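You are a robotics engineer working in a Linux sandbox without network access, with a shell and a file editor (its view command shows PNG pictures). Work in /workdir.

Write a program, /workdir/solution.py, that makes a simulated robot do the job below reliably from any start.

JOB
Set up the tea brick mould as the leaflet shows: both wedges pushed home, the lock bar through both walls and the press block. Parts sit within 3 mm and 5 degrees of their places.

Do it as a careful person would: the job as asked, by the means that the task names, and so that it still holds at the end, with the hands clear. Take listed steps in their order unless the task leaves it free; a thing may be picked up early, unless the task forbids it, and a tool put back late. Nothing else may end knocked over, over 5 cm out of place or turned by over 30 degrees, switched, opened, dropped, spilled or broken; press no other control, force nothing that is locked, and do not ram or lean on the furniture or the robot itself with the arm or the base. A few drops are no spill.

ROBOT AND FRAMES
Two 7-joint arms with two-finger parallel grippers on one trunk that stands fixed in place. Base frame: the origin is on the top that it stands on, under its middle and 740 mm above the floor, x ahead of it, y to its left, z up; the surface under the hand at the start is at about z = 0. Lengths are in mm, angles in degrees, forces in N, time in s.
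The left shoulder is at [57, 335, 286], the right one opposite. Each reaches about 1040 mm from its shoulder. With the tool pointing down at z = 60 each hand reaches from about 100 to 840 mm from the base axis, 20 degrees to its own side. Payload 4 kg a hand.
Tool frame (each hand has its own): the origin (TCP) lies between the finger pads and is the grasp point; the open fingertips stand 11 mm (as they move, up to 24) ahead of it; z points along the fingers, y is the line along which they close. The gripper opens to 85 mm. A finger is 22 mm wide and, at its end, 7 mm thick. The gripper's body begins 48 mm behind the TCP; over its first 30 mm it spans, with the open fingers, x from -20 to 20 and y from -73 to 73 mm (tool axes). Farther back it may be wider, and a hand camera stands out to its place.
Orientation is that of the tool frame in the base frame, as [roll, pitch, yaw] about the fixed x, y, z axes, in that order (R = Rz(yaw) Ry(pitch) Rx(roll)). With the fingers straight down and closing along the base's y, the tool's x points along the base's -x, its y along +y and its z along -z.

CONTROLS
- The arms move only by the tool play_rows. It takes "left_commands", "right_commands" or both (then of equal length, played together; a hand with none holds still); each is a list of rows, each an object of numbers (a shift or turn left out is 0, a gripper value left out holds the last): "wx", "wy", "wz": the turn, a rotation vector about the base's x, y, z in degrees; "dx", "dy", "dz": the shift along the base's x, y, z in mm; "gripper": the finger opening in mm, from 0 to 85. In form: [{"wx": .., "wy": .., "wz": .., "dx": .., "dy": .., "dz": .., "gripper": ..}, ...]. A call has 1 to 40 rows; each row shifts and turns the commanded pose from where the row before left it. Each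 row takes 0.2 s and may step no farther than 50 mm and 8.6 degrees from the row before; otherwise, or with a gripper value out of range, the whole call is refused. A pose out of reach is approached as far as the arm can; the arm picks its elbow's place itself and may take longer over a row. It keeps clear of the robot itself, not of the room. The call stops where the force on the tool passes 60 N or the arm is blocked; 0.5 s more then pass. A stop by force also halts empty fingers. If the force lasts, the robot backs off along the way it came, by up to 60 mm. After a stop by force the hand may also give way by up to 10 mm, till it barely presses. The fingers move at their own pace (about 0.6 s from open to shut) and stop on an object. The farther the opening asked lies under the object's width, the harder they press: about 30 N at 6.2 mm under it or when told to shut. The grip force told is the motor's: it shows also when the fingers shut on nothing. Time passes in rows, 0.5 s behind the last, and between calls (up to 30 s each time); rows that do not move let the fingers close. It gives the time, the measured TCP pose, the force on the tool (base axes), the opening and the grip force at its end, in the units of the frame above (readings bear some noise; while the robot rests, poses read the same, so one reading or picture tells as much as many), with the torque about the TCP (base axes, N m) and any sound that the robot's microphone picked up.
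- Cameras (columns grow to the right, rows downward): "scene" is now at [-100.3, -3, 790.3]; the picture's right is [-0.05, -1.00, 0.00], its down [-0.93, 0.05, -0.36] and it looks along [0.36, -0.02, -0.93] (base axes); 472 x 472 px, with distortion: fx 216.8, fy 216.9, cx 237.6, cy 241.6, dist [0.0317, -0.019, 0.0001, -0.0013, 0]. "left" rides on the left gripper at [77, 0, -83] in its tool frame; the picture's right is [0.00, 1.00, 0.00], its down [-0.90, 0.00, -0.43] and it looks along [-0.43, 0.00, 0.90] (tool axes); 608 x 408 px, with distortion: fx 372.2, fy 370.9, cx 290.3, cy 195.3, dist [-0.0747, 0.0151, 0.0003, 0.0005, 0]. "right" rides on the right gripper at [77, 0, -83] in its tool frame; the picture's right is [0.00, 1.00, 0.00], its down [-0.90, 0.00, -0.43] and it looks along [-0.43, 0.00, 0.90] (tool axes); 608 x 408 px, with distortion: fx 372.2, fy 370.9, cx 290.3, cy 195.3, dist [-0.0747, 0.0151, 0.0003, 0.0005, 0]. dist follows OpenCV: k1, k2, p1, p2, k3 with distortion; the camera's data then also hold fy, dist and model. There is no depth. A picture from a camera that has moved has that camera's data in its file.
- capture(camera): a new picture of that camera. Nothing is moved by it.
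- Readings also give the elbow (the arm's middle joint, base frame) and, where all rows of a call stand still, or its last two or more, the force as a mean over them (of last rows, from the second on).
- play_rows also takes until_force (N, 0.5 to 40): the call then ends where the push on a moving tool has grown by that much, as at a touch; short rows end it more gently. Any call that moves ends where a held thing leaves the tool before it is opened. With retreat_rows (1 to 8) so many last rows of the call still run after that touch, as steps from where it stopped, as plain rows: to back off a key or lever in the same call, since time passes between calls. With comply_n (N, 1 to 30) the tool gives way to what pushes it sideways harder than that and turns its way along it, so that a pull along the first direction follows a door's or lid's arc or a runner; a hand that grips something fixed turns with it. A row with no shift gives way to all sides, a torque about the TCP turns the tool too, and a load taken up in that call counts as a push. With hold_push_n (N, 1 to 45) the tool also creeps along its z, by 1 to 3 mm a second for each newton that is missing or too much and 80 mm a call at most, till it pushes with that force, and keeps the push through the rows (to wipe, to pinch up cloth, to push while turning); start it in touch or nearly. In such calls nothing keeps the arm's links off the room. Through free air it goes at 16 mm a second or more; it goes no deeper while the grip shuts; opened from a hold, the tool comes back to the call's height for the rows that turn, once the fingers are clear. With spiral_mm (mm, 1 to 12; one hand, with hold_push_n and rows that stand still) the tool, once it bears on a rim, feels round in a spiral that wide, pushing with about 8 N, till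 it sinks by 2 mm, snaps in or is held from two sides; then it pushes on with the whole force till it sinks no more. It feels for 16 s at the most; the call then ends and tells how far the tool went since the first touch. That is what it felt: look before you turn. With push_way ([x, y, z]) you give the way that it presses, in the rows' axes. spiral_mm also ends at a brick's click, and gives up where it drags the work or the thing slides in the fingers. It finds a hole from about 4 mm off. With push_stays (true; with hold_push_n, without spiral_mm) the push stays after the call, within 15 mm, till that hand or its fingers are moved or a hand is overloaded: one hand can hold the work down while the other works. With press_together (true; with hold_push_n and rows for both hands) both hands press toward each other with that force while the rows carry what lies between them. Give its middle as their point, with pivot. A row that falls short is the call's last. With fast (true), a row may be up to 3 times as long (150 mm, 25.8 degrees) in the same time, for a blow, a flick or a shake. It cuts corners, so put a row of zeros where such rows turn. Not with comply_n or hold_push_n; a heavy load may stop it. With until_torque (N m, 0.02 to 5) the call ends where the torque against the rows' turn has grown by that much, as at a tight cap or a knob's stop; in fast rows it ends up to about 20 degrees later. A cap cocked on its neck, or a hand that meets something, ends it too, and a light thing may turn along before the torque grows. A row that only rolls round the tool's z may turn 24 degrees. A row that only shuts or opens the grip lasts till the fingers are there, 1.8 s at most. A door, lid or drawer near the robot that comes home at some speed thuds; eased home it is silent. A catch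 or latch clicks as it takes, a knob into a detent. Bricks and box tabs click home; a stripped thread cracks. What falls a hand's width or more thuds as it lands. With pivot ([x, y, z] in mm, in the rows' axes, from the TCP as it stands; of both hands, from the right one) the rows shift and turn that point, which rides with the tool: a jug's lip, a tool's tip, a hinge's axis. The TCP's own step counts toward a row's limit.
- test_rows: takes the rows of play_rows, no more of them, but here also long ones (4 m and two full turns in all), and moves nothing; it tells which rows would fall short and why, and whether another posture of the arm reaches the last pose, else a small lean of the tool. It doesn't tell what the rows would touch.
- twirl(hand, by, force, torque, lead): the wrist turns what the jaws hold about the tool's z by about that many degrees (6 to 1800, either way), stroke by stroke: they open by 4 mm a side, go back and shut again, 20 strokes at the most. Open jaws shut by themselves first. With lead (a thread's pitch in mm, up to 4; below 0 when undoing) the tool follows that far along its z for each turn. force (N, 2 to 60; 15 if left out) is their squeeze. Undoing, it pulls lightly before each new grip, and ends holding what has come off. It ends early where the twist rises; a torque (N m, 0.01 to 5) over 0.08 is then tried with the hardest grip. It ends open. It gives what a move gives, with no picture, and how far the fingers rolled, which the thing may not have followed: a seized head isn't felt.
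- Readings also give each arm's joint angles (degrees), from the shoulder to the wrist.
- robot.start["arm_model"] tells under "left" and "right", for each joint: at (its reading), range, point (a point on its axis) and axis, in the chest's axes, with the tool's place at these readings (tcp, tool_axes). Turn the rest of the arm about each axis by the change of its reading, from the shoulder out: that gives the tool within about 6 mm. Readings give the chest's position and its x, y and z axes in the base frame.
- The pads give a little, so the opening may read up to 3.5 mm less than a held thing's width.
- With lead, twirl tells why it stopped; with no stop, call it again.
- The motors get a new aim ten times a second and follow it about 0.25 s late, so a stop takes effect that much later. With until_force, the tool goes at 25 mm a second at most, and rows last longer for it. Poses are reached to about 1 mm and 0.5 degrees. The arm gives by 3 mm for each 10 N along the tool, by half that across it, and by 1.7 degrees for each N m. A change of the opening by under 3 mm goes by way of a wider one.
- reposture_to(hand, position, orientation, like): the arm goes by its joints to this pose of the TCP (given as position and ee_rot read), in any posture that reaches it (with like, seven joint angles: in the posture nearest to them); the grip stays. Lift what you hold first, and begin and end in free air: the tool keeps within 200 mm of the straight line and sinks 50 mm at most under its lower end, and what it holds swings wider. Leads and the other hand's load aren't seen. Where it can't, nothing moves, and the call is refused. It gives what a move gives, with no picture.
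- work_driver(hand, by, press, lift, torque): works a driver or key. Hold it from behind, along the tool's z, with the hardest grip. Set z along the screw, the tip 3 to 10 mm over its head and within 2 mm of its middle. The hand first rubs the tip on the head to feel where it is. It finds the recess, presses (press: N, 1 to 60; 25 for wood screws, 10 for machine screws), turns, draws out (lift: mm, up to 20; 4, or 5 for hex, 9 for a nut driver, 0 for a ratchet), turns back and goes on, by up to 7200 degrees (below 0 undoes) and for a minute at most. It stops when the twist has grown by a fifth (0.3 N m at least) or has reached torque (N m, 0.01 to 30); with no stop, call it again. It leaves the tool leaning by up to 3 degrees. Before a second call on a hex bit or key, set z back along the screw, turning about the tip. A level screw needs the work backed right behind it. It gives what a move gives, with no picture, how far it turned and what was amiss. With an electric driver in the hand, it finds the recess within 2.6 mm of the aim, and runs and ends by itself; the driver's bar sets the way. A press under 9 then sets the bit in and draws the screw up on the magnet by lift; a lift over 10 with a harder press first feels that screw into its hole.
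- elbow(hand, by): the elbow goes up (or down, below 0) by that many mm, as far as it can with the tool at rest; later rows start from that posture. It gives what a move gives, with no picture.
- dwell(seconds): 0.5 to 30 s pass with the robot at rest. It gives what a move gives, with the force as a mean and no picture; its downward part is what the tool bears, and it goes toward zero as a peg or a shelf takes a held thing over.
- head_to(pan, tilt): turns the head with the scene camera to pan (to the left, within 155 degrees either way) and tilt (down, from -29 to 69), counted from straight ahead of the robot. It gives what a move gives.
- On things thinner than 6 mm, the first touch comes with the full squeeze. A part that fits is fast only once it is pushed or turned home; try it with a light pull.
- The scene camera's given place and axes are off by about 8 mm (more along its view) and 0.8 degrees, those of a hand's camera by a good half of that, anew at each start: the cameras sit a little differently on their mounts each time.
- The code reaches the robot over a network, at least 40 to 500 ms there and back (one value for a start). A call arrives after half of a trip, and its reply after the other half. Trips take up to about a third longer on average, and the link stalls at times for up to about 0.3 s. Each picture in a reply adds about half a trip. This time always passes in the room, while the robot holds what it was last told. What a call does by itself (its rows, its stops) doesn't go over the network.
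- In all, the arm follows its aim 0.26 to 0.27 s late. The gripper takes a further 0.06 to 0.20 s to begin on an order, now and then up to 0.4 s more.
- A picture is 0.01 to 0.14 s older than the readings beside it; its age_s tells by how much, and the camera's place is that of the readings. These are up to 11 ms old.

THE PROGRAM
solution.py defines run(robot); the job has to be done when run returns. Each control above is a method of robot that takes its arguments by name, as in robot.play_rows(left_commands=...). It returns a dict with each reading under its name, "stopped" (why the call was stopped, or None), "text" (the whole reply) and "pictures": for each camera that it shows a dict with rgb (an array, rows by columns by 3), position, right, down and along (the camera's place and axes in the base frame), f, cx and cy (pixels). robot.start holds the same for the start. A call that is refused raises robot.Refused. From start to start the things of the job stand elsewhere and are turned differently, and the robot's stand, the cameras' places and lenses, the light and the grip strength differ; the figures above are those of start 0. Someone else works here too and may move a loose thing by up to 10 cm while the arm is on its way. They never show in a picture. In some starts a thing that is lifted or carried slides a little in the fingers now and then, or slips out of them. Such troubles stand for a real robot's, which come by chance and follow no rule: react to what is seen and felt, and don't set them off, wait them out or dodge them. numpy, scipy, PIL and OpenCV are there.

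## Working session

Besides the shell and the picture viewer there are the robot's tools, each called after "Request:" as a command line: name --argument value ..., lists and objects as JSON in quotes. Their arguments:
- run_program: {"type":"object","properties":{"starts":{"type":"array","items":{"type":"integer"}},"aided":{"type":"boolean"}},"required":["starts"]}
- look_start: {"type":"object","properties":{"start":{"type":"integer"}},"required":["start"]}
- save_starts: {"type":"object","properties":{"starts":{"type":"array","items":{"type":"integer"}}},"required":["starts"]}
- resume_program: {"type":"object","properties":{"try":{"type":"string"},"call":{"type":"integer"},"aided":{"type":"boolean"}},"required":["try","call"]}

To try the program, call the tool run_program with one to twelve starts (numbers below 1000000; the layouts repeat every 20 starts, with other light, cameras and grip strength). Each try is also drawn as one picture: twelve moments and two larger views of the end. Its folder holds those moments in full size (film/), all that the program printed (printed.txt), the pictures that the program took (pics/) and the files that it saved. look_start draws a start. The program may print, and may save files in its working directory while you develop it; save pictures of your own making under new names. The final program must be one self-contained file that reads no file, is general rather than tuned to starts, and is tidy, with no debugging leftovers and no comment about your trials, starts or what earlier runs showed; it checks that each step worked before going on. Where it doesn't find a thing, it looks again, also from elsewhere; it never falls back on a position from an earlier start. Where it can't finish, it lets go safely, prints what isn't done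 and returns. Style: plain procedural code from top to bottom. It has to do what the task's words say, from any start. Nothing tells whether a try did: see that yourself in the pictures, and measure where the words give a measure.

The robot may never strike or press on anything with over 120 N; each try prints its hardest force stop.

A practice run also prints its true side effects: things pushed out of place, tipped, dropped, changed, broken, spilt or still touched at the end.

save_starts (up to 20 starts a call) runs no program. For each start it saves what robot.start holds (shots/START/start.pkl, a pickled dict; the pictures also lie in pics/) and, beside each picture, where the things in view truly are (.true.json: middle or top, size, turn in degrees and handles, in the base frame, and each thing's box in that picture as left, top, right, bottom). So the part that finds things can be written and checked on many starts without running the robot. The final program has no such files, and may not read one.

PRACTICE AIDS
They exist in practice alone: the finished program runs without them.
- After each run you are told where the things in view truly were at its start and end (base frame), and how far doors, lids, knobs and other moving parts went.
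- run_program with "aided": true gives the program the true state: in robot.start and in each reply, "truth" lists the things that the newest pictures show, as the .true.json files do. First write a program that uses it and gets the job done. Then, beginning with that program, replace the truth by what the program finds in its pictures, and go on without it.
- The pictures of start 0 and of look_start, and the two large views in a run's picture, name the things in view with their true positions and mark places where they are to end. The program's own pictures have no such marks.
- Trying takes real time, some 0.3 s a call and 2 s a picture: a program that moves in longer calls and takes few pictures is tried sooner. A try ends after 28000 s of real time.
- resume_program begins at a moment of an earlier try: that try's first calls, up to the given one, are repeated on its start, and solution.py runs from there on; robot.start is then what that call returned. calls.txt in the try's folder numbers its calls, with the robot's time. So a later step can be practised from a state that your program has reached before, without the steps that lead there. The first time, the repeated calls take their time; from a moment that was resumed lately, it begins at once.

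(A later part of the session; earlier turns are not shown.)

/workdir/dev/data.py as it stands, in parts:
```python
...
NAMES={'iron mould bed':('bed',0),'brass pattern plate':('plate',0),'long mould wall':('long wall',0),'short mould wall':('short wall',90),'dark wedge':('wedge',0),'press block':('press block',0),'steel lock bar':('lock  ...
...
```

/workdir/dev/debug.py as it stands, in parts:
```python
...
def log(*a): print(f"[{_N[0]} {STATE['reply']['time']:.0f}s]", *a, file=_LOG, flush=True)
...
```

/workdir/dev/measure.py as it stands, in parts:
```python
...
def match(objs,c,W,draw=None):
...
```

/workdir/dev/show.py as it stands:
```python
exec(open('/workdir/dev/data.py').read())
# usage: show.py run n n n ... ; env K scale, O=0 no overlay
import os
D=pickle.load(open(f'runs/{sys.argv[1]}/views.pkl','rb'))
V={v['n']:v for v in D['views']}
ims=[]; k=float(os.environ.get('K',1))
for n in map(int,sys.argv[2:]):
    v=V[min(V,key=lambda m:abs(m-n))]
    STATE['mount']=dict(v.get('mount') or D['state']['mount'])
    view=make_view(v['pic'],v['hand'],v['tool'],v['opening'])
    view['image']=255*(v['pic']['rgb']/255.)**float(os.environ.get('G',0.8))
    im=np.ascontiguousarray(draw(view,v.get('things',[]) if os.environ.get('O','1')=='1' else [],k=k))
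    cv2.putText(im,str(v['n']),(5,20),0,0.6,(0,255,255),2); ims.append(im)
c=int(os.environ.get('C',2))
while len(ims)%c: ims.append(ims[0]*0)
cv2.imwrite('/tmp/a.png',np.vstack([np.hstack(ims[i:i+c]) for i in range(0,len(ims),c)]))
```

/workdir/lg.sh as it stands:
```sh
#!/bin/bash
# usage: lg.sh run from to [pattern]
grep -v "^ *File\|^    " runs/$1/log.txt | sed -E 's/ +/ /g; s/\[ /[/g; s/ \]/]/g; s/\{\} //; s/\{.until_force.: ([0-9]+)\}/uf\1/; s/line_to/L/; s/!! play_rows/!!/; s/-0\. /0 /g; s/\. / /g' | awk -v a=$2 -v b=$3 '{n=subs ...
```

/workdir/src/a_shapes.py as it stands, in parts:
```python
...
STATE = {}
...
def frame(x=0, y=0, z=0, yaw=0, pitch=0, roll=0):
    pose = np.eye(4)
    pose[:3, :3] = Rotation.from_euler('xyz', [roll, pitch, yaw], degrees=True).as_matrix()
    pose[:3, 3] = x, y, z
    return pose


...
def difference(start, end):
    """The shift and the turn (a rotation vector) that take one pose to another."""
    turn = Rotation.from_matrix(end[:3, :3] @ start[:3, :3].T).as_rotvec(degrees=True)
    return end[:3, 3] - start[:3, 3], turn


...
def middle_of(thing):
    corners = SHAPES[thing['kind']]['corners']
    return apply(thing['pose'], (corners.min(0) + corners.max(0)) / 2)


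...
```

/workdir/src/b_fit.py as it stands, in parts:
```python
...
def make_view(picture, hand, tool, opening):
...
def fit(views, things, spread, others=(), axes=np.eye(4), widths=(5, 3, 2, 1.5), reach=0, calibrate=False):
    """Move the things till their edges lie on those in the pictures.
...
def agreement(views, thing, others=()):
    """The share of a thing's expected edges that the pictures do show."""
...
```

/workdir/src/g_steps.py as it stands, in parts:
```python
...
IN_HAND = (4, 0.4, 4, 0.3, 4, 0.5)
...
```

```bash
cd /workdir && ls pics shots/0 shots/0/pics runs/016_start9/film; cat runs/016_start9/printed.txt; cat shots/0/pics/000_scene.true.json | head -c 2500; ls /tmp/*.png
```

```text
pics:
bed.png
col.png
fit0.png
fit1.png
fit10.png
fit11.png
fit12.png
fit13.png
fit14.png
fit15.png
fit16.png
fit17.png
fit18.png
fit19.png
fit2.png
fit20.png
fit21.png
fit22.png
fit23.png
fit24.png
fit25.png
fit26.png
fit27.png
fit28.png
fit29.png
fit3.png
fit30.png
fit31.png
fit32.png
fit4.png
fit5.png
fit6.png
fit7.png
fit8.png
fit9.png
leaf0.png
leaf1.png
leaf2.png
leaf_all.png
m0.png
m1.png
map0.png
map1.png
map10.png
map11.png
map12.png
map13.png
map14.png
map15.png
map16.png
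map17.png
map18.png
map19.png
map2.png
map3.png
map4.png
map5.png
map6.png
map7.png
map8.png
map9.png
maps.png
s1.png
s2.png

runs/016_start9/film:
00_0s.png
01_42s.png
02_77s.png
03_131s.png
04_187s.png
05_263s.png
06_333s.png
07_461s.png
08_652s.png
09_850s.png
10_948s.png
11_1076s.png

shots/0:
pics
start.pkl

shots/0/pics:
000_left.json
000_left.png
000_left.true.json
000_right.json
000_right.png
000_right.true.json
000_scene.json
000_scene.png
000_scene.true.json
Setback: the wedge does not come down to its seat
Setback: the press block slipped out of the fingers
{"time_s": 0.0, "things": [{"name": "iron mould bed", "centre": [194.0, 90.0, 19.0], "size": [170.0, 140.0, 38.0], "yaw": 112.0, "tilt": 0, "foot_top_z": [0.0, 38.0], "box": [180, 220, 236, 269]}, {"name": "brass pattern plate", "centre": [262.0, 268.0, 6.0], "size": [83.0, 53.0, 11.0], "yaw": 53.0, "tilt": 0, "foot_top_z": [0.0, 11.0], "box": [150, 220, 175, 241]}, {"name": "long mould wall", "centre": [364.0, 216.0, 36.0], "size": [130.0, 15.0, 72.0], "yaw": -86.0, "tilt": 0, "foot_top_z": [0.0, 72.0], "box": [155, 195, 193, 211]}, {"name": "short mould wall", "centre": [455.0, 310.0, 18.0], "size": [12.0, 63.0, 36.0], "yaw": -59.0, "tilt": 0, "foot_top_z": [0.0, 36.0], "box": [148, 180, 160, 195]}, {"name": "dark wedge", "centre": [410.0, 252.0, 19.0], "size": [40.0, 16.0, 38.0], "yaw": 59.0, "tilt": 0, "foot_top_z": [0.0, 38.0], "box": [161, 190, 172, 197]}, {"name": "long mould wall", "centre": [329.0, -112.0, 36.0], "size": [130.0, 15.0, 72.0], "yaw": -96.0, "tilt": 0, "foot_top_z": [0.0, 72.0], "box": [241, 200, 276, 213]}, {"name": "short mould wall", "centre": [386.0, -220.0, 18.0], "size": [12.0, 63.0, 36.0], "yaw": 173.0, "tilt": 0, "foot_top_z": [0.0, 36.0], "box": [273, 191, 290, 199]}, {"name":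 "dark wedge", "centre": [87.0, -236.0, 19.0], "size": [40.0, 16.0, 38.0], "yaw": -134.0, "tilt": 0, "foot_top_z": [0.0, 38.0], "box": [290, 259, 303, 271]}, {"name": "press block", "centre": [147.0, -75.0, 31.0], "size": [108.0, 53.0, 62.0], "yaw": -179.0, "tilt": 0, "foot_top_z": [0.0, 62.0], "box": [244, 235, 260, 267]}, {"name": "steel lock bar", "centre": [350.0, 43.0, 5.0], "size": [10.0, 130.0, 10.0], "yaw": -158.0, "tilt": 0, "foot_top_z": [0.0, 10.0], "box": [204, 202, 233, 215]}, {"name": "brick mould leaflet", "centre": [544.0, 60.0, 133.0], "size": [420.0, 193.0, 265.0], "yaw": -90.0, "tilt": 0, "foot_top_z": [0.0, 265.0], "box": [147, 103, 266, 190]}]}/tmp/a.png
```

View /workdir/runs/016_start9/film.png

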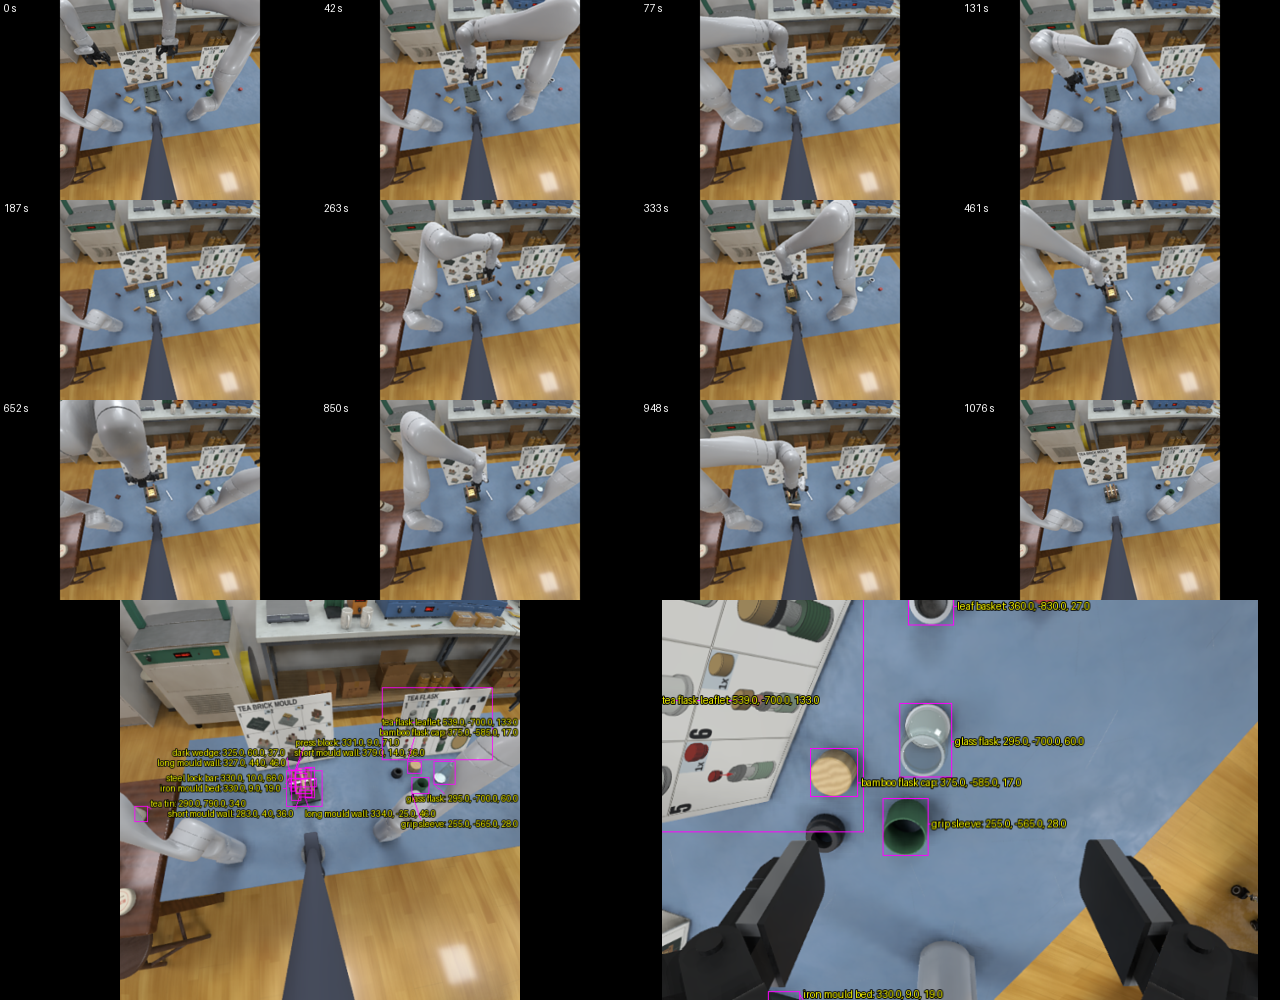

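View /workdir/pics/leaf_all.png

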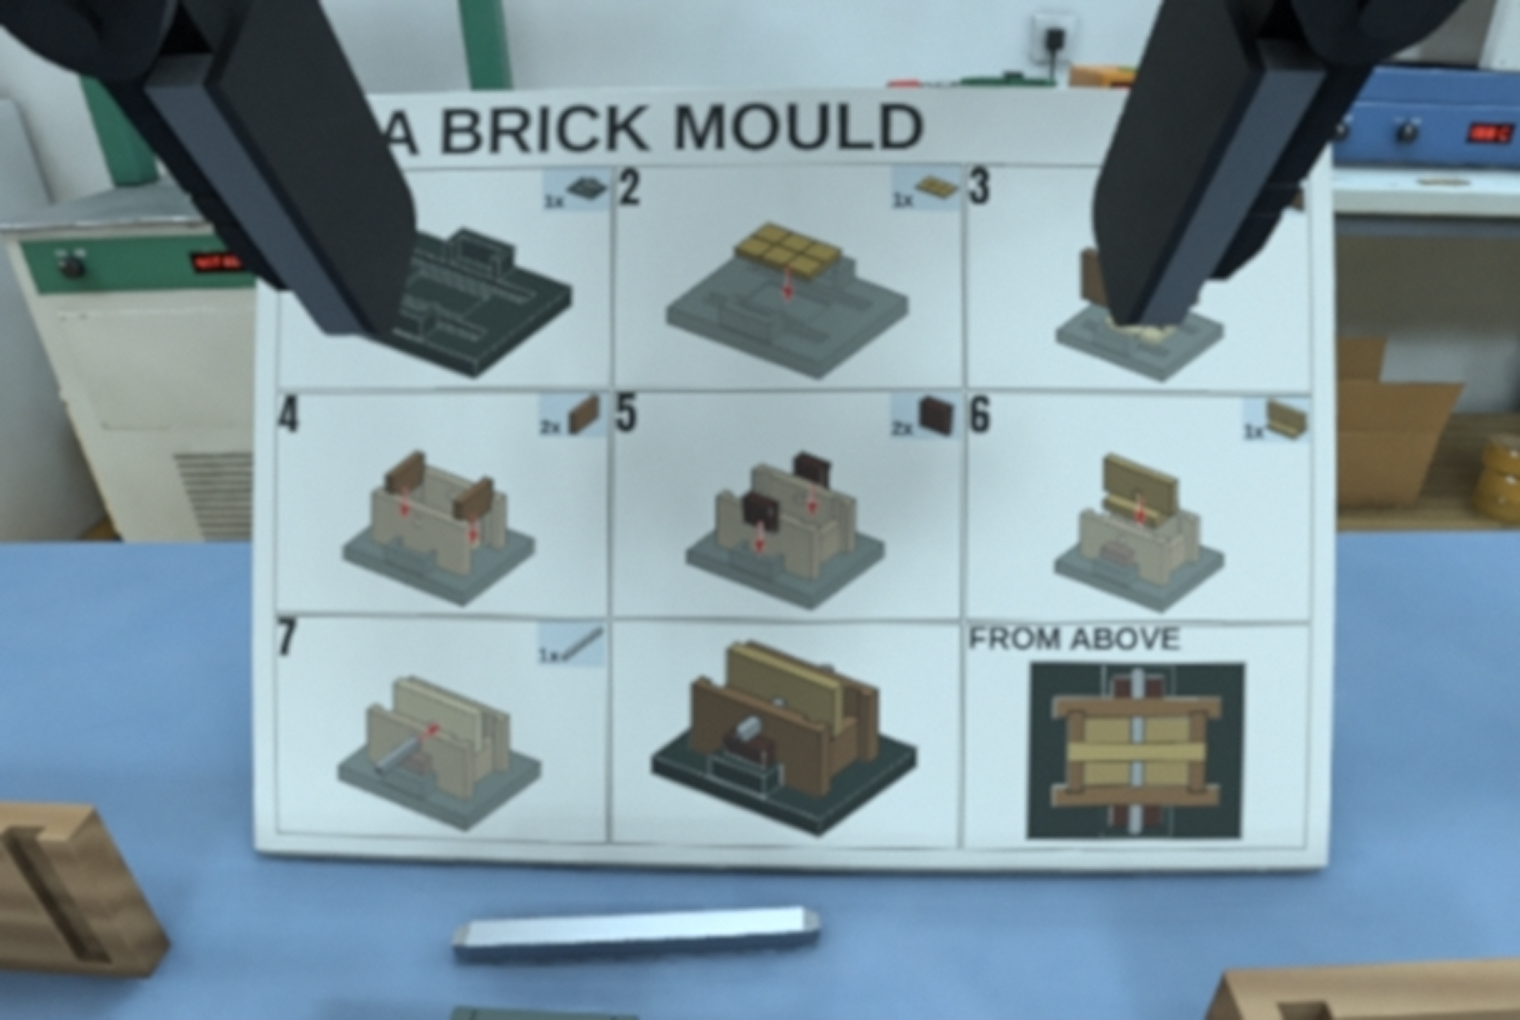

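```bash
cd /workdir && export OMP_NUM_THREADS=1 OPENBLAS_NUM_THREADS=1; K=1.4 python dev/show.py 016_start9 386 388 392 401; W=230 ./lg.sh 016_start7 320 345
```

```text
[320 763s] L (5,) uf6 err [-0.2 0.2 0.1 0.3 0.2 0.2] F [0.3, -0.8, -0.8] op 25.4
[321 764s] set_fingers 0.0 -> 10.1 grip 21.9 F [-0.3, -0.4, 0.8]
[322 766s] L (8,) err [0.1 -0.1 -0.6 0.1 0 0.] F [0.1, 0.4, -0.8] op 10.1
[323 766s] check_load 0.86 in_hand [19.8 0.2 29.5 180 3 179.9]
[323 766s] pick True
[324 770s] L () err [0.5 -0.7 -0.5 0.1 0 0.] F [-0.3, -0.2, -1.9] op 10.1
[326 774s] L () err [0.4 -0.4 -0.5 0 0.1 0.1] F [-0.1, -0.8, -1.0] op 10.1
[326 774s] travel right [128.7 86 135.6 180 -3 -4.1] dq 1
[327 774s] check_load 0.83 in_hand [19.9 0.3 28 180 1.5 179.8]
[327 774s] check_mould 0.77 bed [266 76.5 86.2] we[0.7 -0.8 0.3 0.1 0 0.1] pr[1 -0.6 -0.4 0 -0.1 0.4]
[328 778s] L (4,) uf5 err [-1 -0.1 -0.5 -0.1 -0.3 -0.5] F [0.5, -0.5, -1.2] op 10.1
[329 778s] check_load 0.84 in_hand [20 0.3 27.5 180 1 179.7]
[329 778s] check_mould 0.81 bed [266.1 76.4 86.3] we[0.7 -0.6 0.3 0.1 0 0.1] pr[1 -0.6 -0.4 0 -0.1 0.4]
[330 780s] L (2,) uf5 err [0.3 -0.1 -0.5 -0.1 -0.3 0.] F [0.4, 0.1, -1.1] op 10.1
[331 780s] !! touch [-1.8, -0.1, -1.7] []
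[331 785s] L (3,) uf6 err [-13.5 -0.1 1.5 -0.1 -0.1 0.] F [-1.8, -0.1, -1.7] op 10.1
[332 787s] L (3,) err [0 -0.7 -1.6 0 0 0.] F [0.3, -0.4, -2.5] op 10.1
[333 787s] check_load 0.56 in_hand [20.4 0.2 27 180 0.9 179.7]
[333 787s] check_mould 0.44 bed [265.7 76.2 86.1] we[0.6 0.3 0.3 0 0 0.1] pr[0.7 0.2 -0.4 0.2 -0.1 -0.]
[333 787s] carry SETBACK the bed is not where it was
[334 789s] L (8,) err [0.3 0.5 -0.5 0 0 0.] F [-0.1, 0.2, -2.0] op 10.1
[335 792s] L () err [-5.2 1 1.5 -0.2 0.8 0.2] F [-9.1, -2.1, 1.6] op 10.1
[337 797s] !! stopped in row 4 (right hand): the arm was blocked (hand on something outside); the commanded pose is now the measured one [-2.8, 0.5, 3.7] ['stops so far: 1']
[337 799s] L () err [-5.2 14.5 22.4 1.7 -1.2 1.4] F [-2.8, 0.5, 3.7] op 10.8
[337 799s] travel SETBACK the right hand was held up on its way
[338 799s] !! None [0.6, -0.4, -1.7] ['stops so far: 1']
[338 801s] L () err [1.3 -1 -4.9 -0.3 0 -0.4] F [0.6, -0.4, -1.7] op 10.2
[339 801s] !! reposture_to None [-0.1, -0.7, -0.9] ['stops so far: 1']
[340 806s] !! reposture_to None [0.0, -0.3, -0.9] ['stops so far: 1']
[340 810s] travel right [300 -760 380 180 0 -60.] dq 0
[340 810s] real time 1050.6870589256287 cpu 51.021919501
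```

View /tmp/a.png

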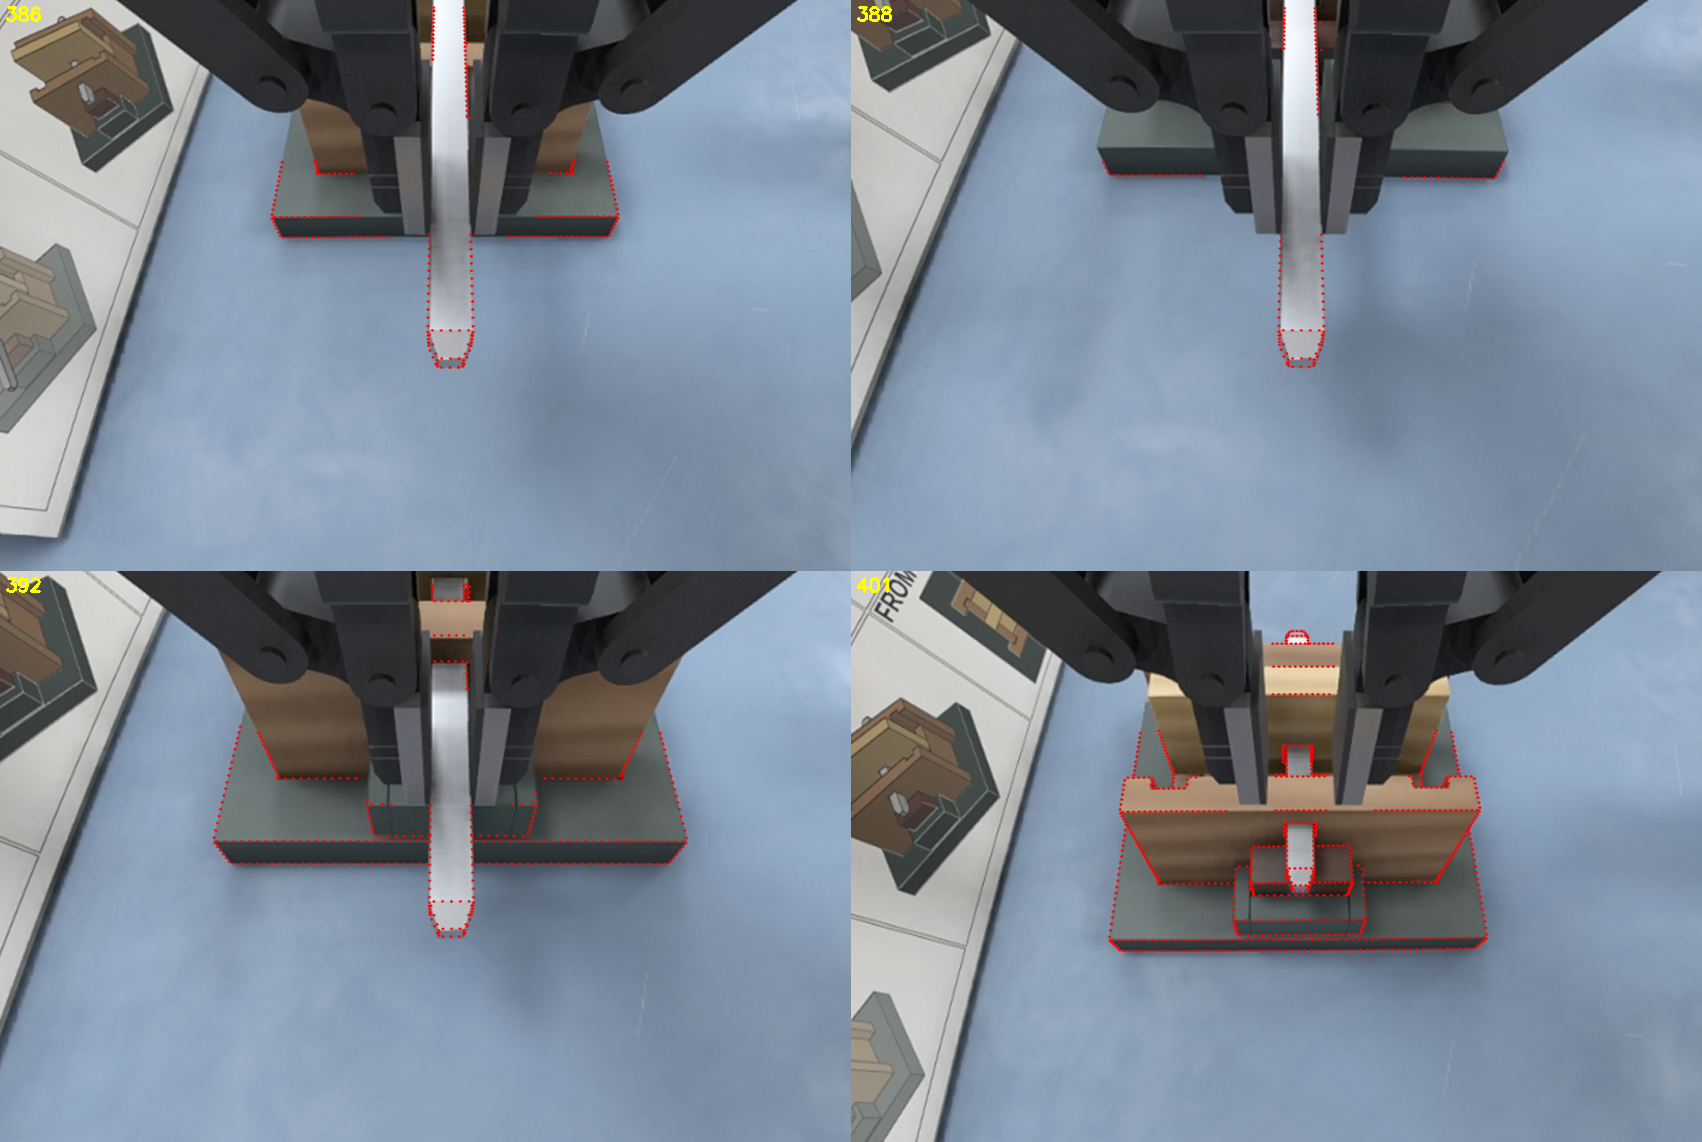

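```bash
cd /workdir && export OMP_NUM_THREADS=1 OPENBLAS_NUM_THREADS=1; cat > dev/t7.py <<'EOF'
exec(open('/workdir/dev/data.py').read())
import re
np.set_printoptions(precision=1,suppress=True,linewidth=200)
def six(T): return np.r_[T[:3, 3], Rotation.from_matrix(T[:3, :3]).as_euler('xyz', degrees=True)]
for run_ in sys.argv[1:]:
    D=pickle.load(open(f'runs/{run_}/views.pkl','rb')); V={v['n']:v for v in D['views']}
    grip=None
    for l in open(f'runs/{run_}/log.txt'):
        m=re.match(r'\[(\d+) \d+s\] next_carry ==== (.*) (left|right) grip \[(.*?)\]',l)
        if m:
            g=list(map(float,m[4].split())); grip=frame(*g[:3],g[5],g[4],g[3]); kind=m[2]; k=0
        m=re.match(r'\[(\d+) \d+s\] check_load',l)
        if m:
            k+=1
            if k>3: continue
            v=V[int(m[1])]; STATE['mount']=dict(v['mount']); view=make_view(v['pic'],v['hand'],v['tool'],v['opening'])
            out=f"{m[1]} {kind[:6]}"
            for spread,reach in (((0.5,0.3,0.15,0.1,0.1,0.4),0),(IN_HAND,16)):
                t=dict(kind=kind,pose=view['tool']@inv(grip))
                for _ in range(1+bool(reach)): fit([view],[t],spread,axes=view['tool'],reach=reach)
                d=np.concatenate(difference(inv(grip),inv(view['tool'])@t['pose']))
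                out+=f" | {agreement([view],t):.2f} {d[[0,2,4]]}"
                tt=[x for x in (v['truth'] or []) if x['name'] in NAMES and NAMES[x['name']][0]==kind]
                if tt:
                    x=min(tt,key=lambda x:norm(x['centre']-middle_of(t))); out+=f" e{view['tool'][:3,:3].T@(middle_of(t)-x['centre'])} tilt {np.degrees(np.arccos(min(1,t['pose'][2,2]))):.0f}/{x['tilt']}"
            print(re.sub(' +',' ',out))
EOF
python dev/t7.py 016_start7 016_start9 | cut -c1-170
```

```text
43 plate | 0.79 [-0.8 -0.2 -0. ] e[ 0.1 -0. 0. ] tilt 0/0 | 0.90 [-0.3 -1.1 0.5] e[ 0.6 0. -0.9] tilt 1/0
48 plate | 0.78 [-0.7 -0.2 -0. ] e[-0.2 -0.2 0.4] tilt 1/1 | 0.87 [-0.5 -0.7 0.1] e[ 0. -0.2 -0. ] tilt 0/1
51 plate | 0.81 [-0.7 -0.3 -0. ] e[-0.2 0.3 0.8] tilt 0/0 | 0.88 [-0.5 -0.7 0. ] e[0. 0.3 0.4] tilt 0/0
66 long w | 0.79 [-1. -0. 0.] e[-0.1 -0.4 0.9] tilt 0/0 | 0.86 [-1. -1. 0.] e[-0. -0.3 -0.1] tilt 0/0
69 long w | 0.79 [-1.1 0. -0. ] e[-0.3 0.3 1.1] tilt 0/0 | 0.85 [-1.3 -0.7 -0.3] e[-0.3 0.5 0.4] tilt 0/0
72 long w | 0.80 [-0.9 -0. 0. ] e[ 0.1 -0.1 0.2] tilt 0/1 | 0.83 [-1.1 -0.7 -0.3] e[-0. 0. -0.5] tilt 0/1
96 long w | 0.84 [-0.5 -0. 0. ] e[0.1 0.3 0.6] tilt 0/0 | 0.86 [-0.7 0.3 -0.3] e[0.1 0.2 0.9] tilt 0/0
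100 long w | 0.77 [-0.5 0. -0. ] e[ 0.1 -0.3 -0.2] tilt 0/0 | 0.89 [-1.1 -0.8 -0.9] e[ 0. -0.3 -1. ] tilt 1/0
103 long w | 0.84 [-0.2 0. -0. ] e[0.1 0.2 0.4] tilt 1/1 | 0.87 [-0.5 -0. -0.3] e[0. 0.1 0.4] tilt 1/1
118 short | 0.77 [ 0.2 0. -0. ] e[ 0.3 0.6 -0.6] tilt 0/0 | 0.92 [-0.9 1.3 -0.6] e[-0.6 0.5 0.7] tilt 1/0
122 short | 0.75 [ 0.2 0. -0. ] e[ 0.9 0.4 -0.9] tilt 1/1 | 0.87 [-0.8 1.2 -0.5] e[0. 0.4 0.3] tilt 0/1
125 short | 0.72 [ 0.2 0. -0. ] e[ 0.4 0. -0.8] tilt 1/1 | 0.83 [-0.9 1.3 -0.6] e[-0.6 -0. 0.5] tilt 0/1
149 short | 0.78 [0.3 0. 0. ] e[-0.5 0.2 -0.1] tilt 0/0 | 0.89 [-0.1 0.7 -0.5] e[-0.7 0.4 0.6] tilt 1/0
153 short | 0.87 [0.4 0. 0. ] e[-0.3 -0.1 0.3] tilt 0/0 | 0.90 [0.3 0.3 0.1] e[-0.4 -0.1 0.6] tilt 1/0
156 short | 0.85 [ 0.3 0. -0. ] e[ 0.1 -0.5 0.1] tilt 1/1 | 0.88 [0.2 0.3 0. ] e[-0. -0.4 0.4] tilt 1/1
177 wedge | 0.73 [-0.5 -0. 0. ] e[-0.7 0.7 0.7] tilt 0/0 | 0.80 [-1.8 1.9 0.9] e[-2.3 0.4 2.6] tilt 1/0
182 wedge | 0.66 [-0.7 -0.1 0. ] e[0.1 0.5 0.4] tilt 1/1 | 0.78 [-1.4 1.6 1.1] e[-1. 0.3 2. ] tilt 0/1
185 wedge | 0.76 [-0.4 -0. -0. ] e[-0.1 -0.2 -0. ] tilt 1/1 | 0.88 [-1.4 1.4 0.9] e[-1.3 -0.2 1.4] tilt 0/1
209 wedge | 0.45 [1.4 0.1 0. ] e[ 2.8 -0.9 -3. ] tilt 0/3 | 0.93 [-0.8 3.7 2.1] e[-0.1 -0.5 0.7] tilt 2/3
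212 wedge | 0.36 [ 1.1 0.1 -0. ] e[ 2.3 0.4 -5.4] tilt 2/4 | 0.89 [0.6 5.2 4.6] e[ 0.3 0.5 -0.2] tilt 3/4
215 wedge | 0.50 [ 0.8 0.1 -0. ] e[ 1.7 -0.3 -5.5] tilt 5/1 | 0.86 [0.7 5.6 5.9] e[-0.3 -0.3 0.2] tilt 1/1
250 wedge | 0.50 [0. 0. 0.] e[-0. -0.3 0.2] tilt 0/2 | 0.57 [-0.1 0.6 0.4] e[-0.3 -0.2 0.8] tilt 0/2
265 wedge | 0.81 [-0.1 0.1 -0. ] e[-0.1 0.7 0.1] tilt 0/0 | 0.91 [-0.4 0.5 -0.8] e[-0.2 0.7 0.5] tilt 1/0
269 wedge | 0.80 [-0.2 -0. 0. ] e[-0.8 0.4 0.5] tilt 1/1 | 0.82 [-0.3 0.3 0.2] e[-0.9 0.4 0.9] tilt 1/1
272 wedge | 0.33 [ 0.5 0. -0. ] e[0.5 0.4 0.5] tilt 0/1 | 0.48 [ 4.5 -4.1 1.4] e[ 4. 0.4 -3.7] tilt 2/1
294 press | 0.81 [-0.5 -0. 0. ] e[-0.4 -0.3 0.7] tilt 0/0 | 0.82 [-0.6 0. 0. ] e[-0.5 -0.2 0.7] tilt 0/0
299 press | 0.81 [-0.1 0. -0. ] e[-0. 0.1 0.3] tilt 0/0 | 0.80 [-0.2 -0.3 0.4] e[-0.4 0.2 0.1] tilt 0/0
302 press | 0.81 [-0.2 -0. -0. ] e[0.4 0.3 1. ] tilt 1/0 | 0.81 [-0.2 -0.3 0.4] e[0.2 0.4 0.8] tilt 0/0
323 lock b | 0.60 [ 0.1 -0. -0. ] e[ 0.4 -0.1 -0.3] tilt 0/0 | 0.87 [-0.3 2.9 -3.2] e[ 0.4 -0.3 2.7] tilt 3/0
327 lock b | 0.79 [ 0.1 -0. -0. ] e[ 0.2 0.1 -0.4] tilt 3/3 | 0.84 [-0.1 1.1 -1.3] e[0.2 0.2 0.7] tilt 2/3
329 lock b | 0.79 [ 0. -0. -0.] e[ 0.3 -0.2 -0.1] tilt 2/2 | 0.83 [-0. 0.8 -1. ] e[ 0.3 -0.1 0.7] tilt 1/2
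44 plate | 0.87 [0. 0.1 0. ] e[ 0.2 -0.6 0.1] tilt 0/0 | 0.90 [-0.2 0.4 -0.1] e[ 0. -0.7 0.4] tilt 0/0
48 plate | 0.82 [0. 0. 0.] e[0.3 0.6 0. ] tilt 0/0 | 0.82 [0. 0.1 0. ] e[0.3 0.6 0.1] tilt 0/0
51 plate | 0.82 [0. 0.1 0. ] e[-0.1 0.2 0. ] tilt 1/0 | 0.83 [0. 0.1 0.1] e[-0.1 0.2 0. ] tilt 1/0
69 long w | 0.82 [-0.1 -0. 0. ] e[-0.3 0.5 -0.4] tilt 0/0 | 0.86 [-0.3 0.7 -0.4] e[-0.2 0.6 0.3] tilt 0/0
72 long w | 0.84 [ 0. -0. 0.] e[ 0. -0.1 -0.1] tilt 0/0 | 0.87 [ 0. 0.6 -0.1] e[ 0.1 -0. 0.5] tilt 0/0
75 long w | 0.86 [ 0.1 -0. -0. ] e[-0.3 0.1 -0.2] tilt 0/0 | 0.89 [ 0. 0.5 -0.2] e[-0.3 0.2 0.3] tilt 0/0
90 long w | 0.80 [-0.2 -0. 0. ] e[-0.6 0. -0.7] tilt 0/0 | 0.85 [-0.8 0.7 -0.5] e[-0.9 0.1 0. ] tilt 1/0
93 long w | 0.83 [-0.1 0. 0. ] e[ 0. -0.4 -0.6] tilt 1/0 | 0.89 [-0.5 0.8 -0.4] e[-0.1 -0.3 0.2] tilt 0/0
96 long w | 0.81 [-0.1 -0. -0. ] e[-0.3 0.3 -0.7] tilt 1/0 | 0.86 [-0.4 0.6 -0.4] e[-0.3 0.3 -0.1] tilt 0/0
114 short | 0.78 [-1.1 -0. -0. ] e[ 0.3 -0.4 0.1] tilt 0/0 | 0.90 [-1.7 0.5 -0.9] e[-0.1 -0.5 0.6] tilt 1/0
119 short | 0.72 [-0.7 -0. 0. ] e[0.5 0.3 0.1] tilt 1/1 | 0.86 [-1.5 0.2 -0.7] e[-0.1 0.3 0.4] tilt 0/1
122 short | 0.75 [-0.7 -0. 0. ] e[ 0.2 -0.2 -0.1] tilt 1/0 | 0.89 [-1.7 0.4 -0.8] e[-0.5 -0.2 0.3] tilt 0/0
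139 short | 0.82 [0.2 0. 0. ] e[-0.5 0.3 -0.3] tilt 0/0 | 0.91 [-0. 0.9 0.1] e[-0.7 0.3 0.6] tilt 0/0
143 short | 0.76 [0.3 0. 0. ] e[ 0. -0.7 -0.6] tilt 0/0 | 0.83 [0.2 0.7 0.2] e[-0.2 -0.7 0.1] tilt 0/0
146 short | 0.76 [ 0.3 0. -0. ] e[ 0.3 -0.3 -0.5] tilt 0/0 | 0.81 [0.1 0.8 0.1] e[ 0.1 -0.3 0.3] tilt 0/0
166 wedge | 0.54 [ 0. 0. -0.] e[ 0.9 -0.6 -0.1] tilt 0/0 | 0.90 [-1.5 1. -1.3] e[-0.2 -0.3 0.9] tilt 1/0
169 wedge | 0.45 [-0.2 0. 0. ] e[ 0.3 -0.4 -3.9] tilt 1/2 | 0.51 [-0.6 1.1 0.5] e[-0.3 -0.4 -2.8] tilt 2/2
172 wedge | 0.17 [-0.3 -0. 0. ] e[ 0.6 0.4 -4.6] tilt 3/1 | 0.59 [ 1.8 1.4 -1.2] e[ 3.1 0.6 -3.1] tilt 1/1
203 wedge | 0.83 [ 0.2 0. -0. ] e[-0.3 0.4 0. ] tilt 0/0 | 0.85 [-0.2 0.6 0.1] e[-0.7 0.4 0.5] tilt 0/0
206 wedge | 0.47 [ 1. 0.1 -0. ] e[ 0.7 0.2 -2.4] tilt 0/2 | 0.74 [-0.5 5.2 3.3] e[-2. 0.2 2.7] tilt 3/2
209 wedge | 0.44 [ 0.7 0.1 -0. ] e[-0.8 -0.3 -2.6] tilt 3/1 | 0.89 [0.5 4.4 3.8] e[-2.3 -0.3 1.7] tilt 1/1
268 wedge | 0.78 [0.3 0.1 0. ] e[-0.4 0.1 0.6] tilt 83/83 | 0.85 [0.2 0.3 0.9] e[-0.6 0.1 0.9] tilt 83/83
286 wedge | 0.83 [ 0.3 -0. 0. ] e[0.1 0.1 0.4] tilt 83/83 | 0.90 [ 0.8 -0.6 0.5] e[ 0.4 0.1 -0.1] tilt 83/83
304 wedge | 0.71 [ 0. 0. -0.] e[-0.3 0.4 0.5] tilt 0/0 | 0.87 [-0.2 0.1 -1.1] e[-0.2 0.4 0.7] tilt 1/0
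308 wedge | 0.59 [-0.3 -0. -0. ] e[-0.2 0. 0.2] tilt 1/1 | 0.74 [-2.2 2.7 0.5] e[-2.3 0.1 3. ] tilt 2/1
311 wedge | 0.72 [0.1 0. 0. ] e[ 0.2 0.3 -0.2] tilt 2/2 | 0.85 [-1.3 2.2 1. ] e[-1.5 0. 2. ] tilt 3/2
331 press | 0.86 [ 0.4 -0. -0. ] e[-0.2 0. -0. ] tilt 0/0 | 0.89 [ 0.3 -0.5 -0.6] e[-0.1 -0. -0.5] tilt 0/0
355 press | 0.89 [-0.2 0. -0. ] e[ 0.4 -0.4 0.3] tilt 0/0 | 0.90 [-0.4 -0.1 -0.4] e[ 0.4 -0.4 0.2] tilt 0/0
359 press | 0.82 [-0.1 0. -0. ] e[ 0.7 0.3 -0.3] tilt 0/0 | 0.86 [-0.2 0.4 -0.2] e[0.7 0.4 0.1] tilt 0/0
362 press | 0.81 [-0.1 0. -0. ] e[ 0.7 -0.1 -0.6] tilt 0/0 | 0.86 [-0.3 0.5 -0.2] e[ 0.6 0. -0.1] tilt 0/0
382 lock b | 0.76 [-0.2 -0. 0. ] e[ 0.4 -0. -0.7] tilt 0/0 | 0.78 [-0.6 4.7 2.5] e[-0.3 -0.3 4. ] tilt 2/0
386 lock b | 0.80 [-0.2 -0. 0. ] e[0.6 0.6 0. ] tilt 2/2 | 0.82 [-0.1 1.1 1.2] e[0.7 0.6 1.2] tilt 1/2
388 lock b | 0.79 [-0.3 -0. 0. ] e[ 0.1 0.4 -0.2] tilt 1/1 | 0.81 [-0.3 1.3 1.1] e[-0. 0.4 1.1] tilt 0/1
```

```bash
cd /workdir && export OMP_NUM_THREADS=1 OPENBLAS_NUM_THREADS=1; K=0.9 C=3 O=0 python dev/show.py 016_start9 166 169 172 203 206 209 304 308 311; W=200 ./lg.sh 016_start9 155 225 "next_carry|set_fing|travel|!!|check_load|SETB" ; W=200 ./lg.sh 016_start9 290 312 "next_carry|set_fing|travel|!!|check_load|SETB"; W=200 ./lg.sh 016_start7 165 272 "next_carry|set_fing|!!|SETB"
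```

```text
[155 408s] travel right [300 -760 380 180 0 -60.] dq 2
[156 409s] set_fingers 55.8 -> 56.6 grip 0.0 F [0.5, -0.2, -0.2]
[159 420s] travel left [230.9 -252.4 120.7 180 0 -70.7] dq 2
[164 428s] set_fingers 0.0 -> 39.9 grip 38.8 F [0.5, -0.5, 0.7]
[166 431s] check_load 0.90 in_hand [6.5 0.1 43.9 -178.7 -0.1 -89.9]
[168 436s] travel left [324.3 67.1 139.7 -179.9 -1.3 -83.8] dq 2
[169 436s] check_load 0.74 in_hand [5.9 0.1 48.9 -177.5 0 -90.1]
[172 442s] check_load 0.60 in_hand [9.7 -0.4 44.7 -178.9 -0.1 -90.1]
[174 445s] !! touch [0.0, 0.1, 1.1] []
[176 448s] check_load 0.63 in_hand [8.3 -0.3 45.9 -178.3 -0.1 -90.1]
[178 450s] !! touch [-0.1, 0.5, 1.3] []
[180 453s] check_load 0.57 in_hand [8.6 -0.4 42.8 -174.4 -0.1 -90.1]
[181 453s] !! touch [0.3, -1.2, -0.6] []
[182 455s] !! touch [-0.4, -1.0, -0.7] []
[184 458s] check_load 0.47 in_hand [5.3 0 47.8 -176.1 0 -90.1]
[188 465s] !! touch [1.7, -0.9, 1.0] []
[189 468s] !! touch [-1.4, -0.2, 1.8] []
[191 474s] !! touch [-0.5, 0.6, 0.9] []
[192 479s] set_fingers 46.8 -> 47.1 grip 0.0 F [0.4, -0.6, 0.5]
[194 482s] next_carry ==== wedge left grip [0 8 42.9 180 0 90.] roll 0 cost 0.0 seat
[195 484s] set_fingers 55.8 -> 55.7 grip 0.1 F [0.4, -1.5, 1.0]
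[196 494s] travel left [349.1 336.8 120.7 180 0 152.1] dq 2
[201 503s] set_fingers 0.0 -> 40.3 grip 39.0 F [-0.7, -0.7, 0.0]
[203 506s] check_load 0.85 in_hand [-8.2 0.1 43.5 -179.8 0 90.2]
[205 519s] travel left [336.5 -49.5 139.4 -180 0.2 -83.9] dq 2
[206 519s] check_load 0.74 in_hand [-8.4 0.1 47.9 -176.8 0.1 90.2]
[209 524s] check_load 0.89 in_hand [-7.6 -0.1 47.3 -176.2 0 90.2]
[214 534s] !! touch [-1.5, 1.0, 2.1] []
[214 537s] carry SETBACK the wedge does not come down to its seat
[216 550s] travel left [349.5 336.7 122.3 -179.7 0.2 151.5] dq 3
[217 550s] !! touch [-0.3, 0.1, -0.7] []
[218 556s] set_fingers 46.8 -> 46.9 grip 0.0 F [-0.2, -1.0, 0.4]
[221 563s] set_fingers 85.0 -> 85.0 grip 0.0 F [0.6, -0.5, 0.2]
[222 574s] travel left [286.1 450 415.7 180 -20 0.] dq 1
[224 581s] travel left [286.1 150 415.7 180 -20 0.] dq 0
[290 794s] travel left [380 287.9 117.8 179.9 52.8 -90.1] dq 0
[292 798s] !! touch [-0.1, 0.5, 1.5] []
[293 802s] set_fingers 46.8 -> 46.6 grip 0.0 F [0.3, -0.3, 0.0]
[294 804s] next_carry ==== wedge left grip [0 8 42.9 180 0 90.] roll 0 cost -1.0 seat
[295 807s] set_fingers 55.8 -> 56.1 grip 0.0 F [-0.5, -0.1, 0.4]
[297 815s] travel left [380 314.2 120.7 180 0 90.] dq 2
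[302 824s] set_fingers 0.0 -> 40.0 grip 39.0 F [0.2, -0.7, 0.5]
[304 826s] check_load 0.87 in_hand [-8.2 0.1 43.1 178.9 0.1 90.2]
[307 840s] travel left [336.6 -48.4 139.2 -179.9 -1.1 -84.1] dq 2
[308 840s] check_load 0.81 in_hand [-8.4 0.1 42.8 178.2 0.1 90.2]
[311 845s] check_load 0.85 in_hand [-9.2 -0.1 44.9 -179.2 0.1 90.2]
[165 387s] set_fingers 18.9 -> 18.8 grip 0.2 F [0.4, -0.9, 0.2]
[167 390s] next_carry ==== wedge right grip [0 8 42.9 180 0 90.] roll 0 cost -1.0 seat
[168 392s] set_fingers 55.8 -> 56.2 grip 0.1 F [0.3, 1.0, 0.3]
[175 409s] set_fingers 0.0 -> 40.2 grip 21.4 F [0.3, 0.8, -0.2]
[190 434s] !! touch [-1.3, -0.7, 1.2] []
[192 440s] !! touch [-0.1, 0.5, 1.2] []
[193 445s] set_fingers 46.8 -> 47.2 grip 0.0 F [0.0, 1.0, 0.9]
[195 448s] next_carry ==== wedge left grip [0 8 42.9 180 0 90.] roll 0 cost -0.3 seat
[199 459s] set_fingers 55.8 -> 55.9 grip 0.0 F [0.0, 0.6, 0.4]
[207 477s] set_fingers 0.0 -> 40.2 grip 22.2 F [-0.6, -0.5, -0.1]
[219 500s] !! touch [0.1, 0.1, -0.3] []
[220 505s] carry SETBACK the wedge does not come down to its seat
[224 520s] !! touch [0.3, 1.3, 0.6] []
[225 523s] set_fingers 46.8 -> 46.8 grip 0.1 F [1.3, -0.2, 0.9]
[228 530s] set_fingers 85.0 -> 85.3 grip 0.1 F [0.4, -0.6, 1.2]
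[234 551s] set_fingers 85.0 -> 85.2 grip 0.1 F [-0.1, -0.3, 0.3]
[238 560s] next_carry ==== wedge left grip [0 0 42.7 180 0 180.] roll 0 cost -1.2 stage [305 -248.8 -0.2 0 0 0.]
[240 580s] set_fingers 31.8 -> 31.7 grip 0.1 F [0.1, 0.7, 0.1]
[248 598s] set_fingers 0.0 -> 15.9 grip 22.2 F [0.1, 0.5, 0.2]
[254 618s] !! touch [0.1, 0.2, 1.5] []
[255 622s] set_fingers 22.8 -> 22.7 grip 0.0 F [-1.0, -0.4, -0.3]
[256 624s] next_carry ==== wedge left grip [0 8 42.9 180 0 -90.] roll 0 cost -0.3 seat
[257 626s] set_fingers 55.8 -> 55.5 grip 0.1 F [-0.3, 0.0, -0.1]
[263 640s] set_fingers 0.0 -> 40.1 grip 21.6 F [-0.3, -0.8, 0.4]
```

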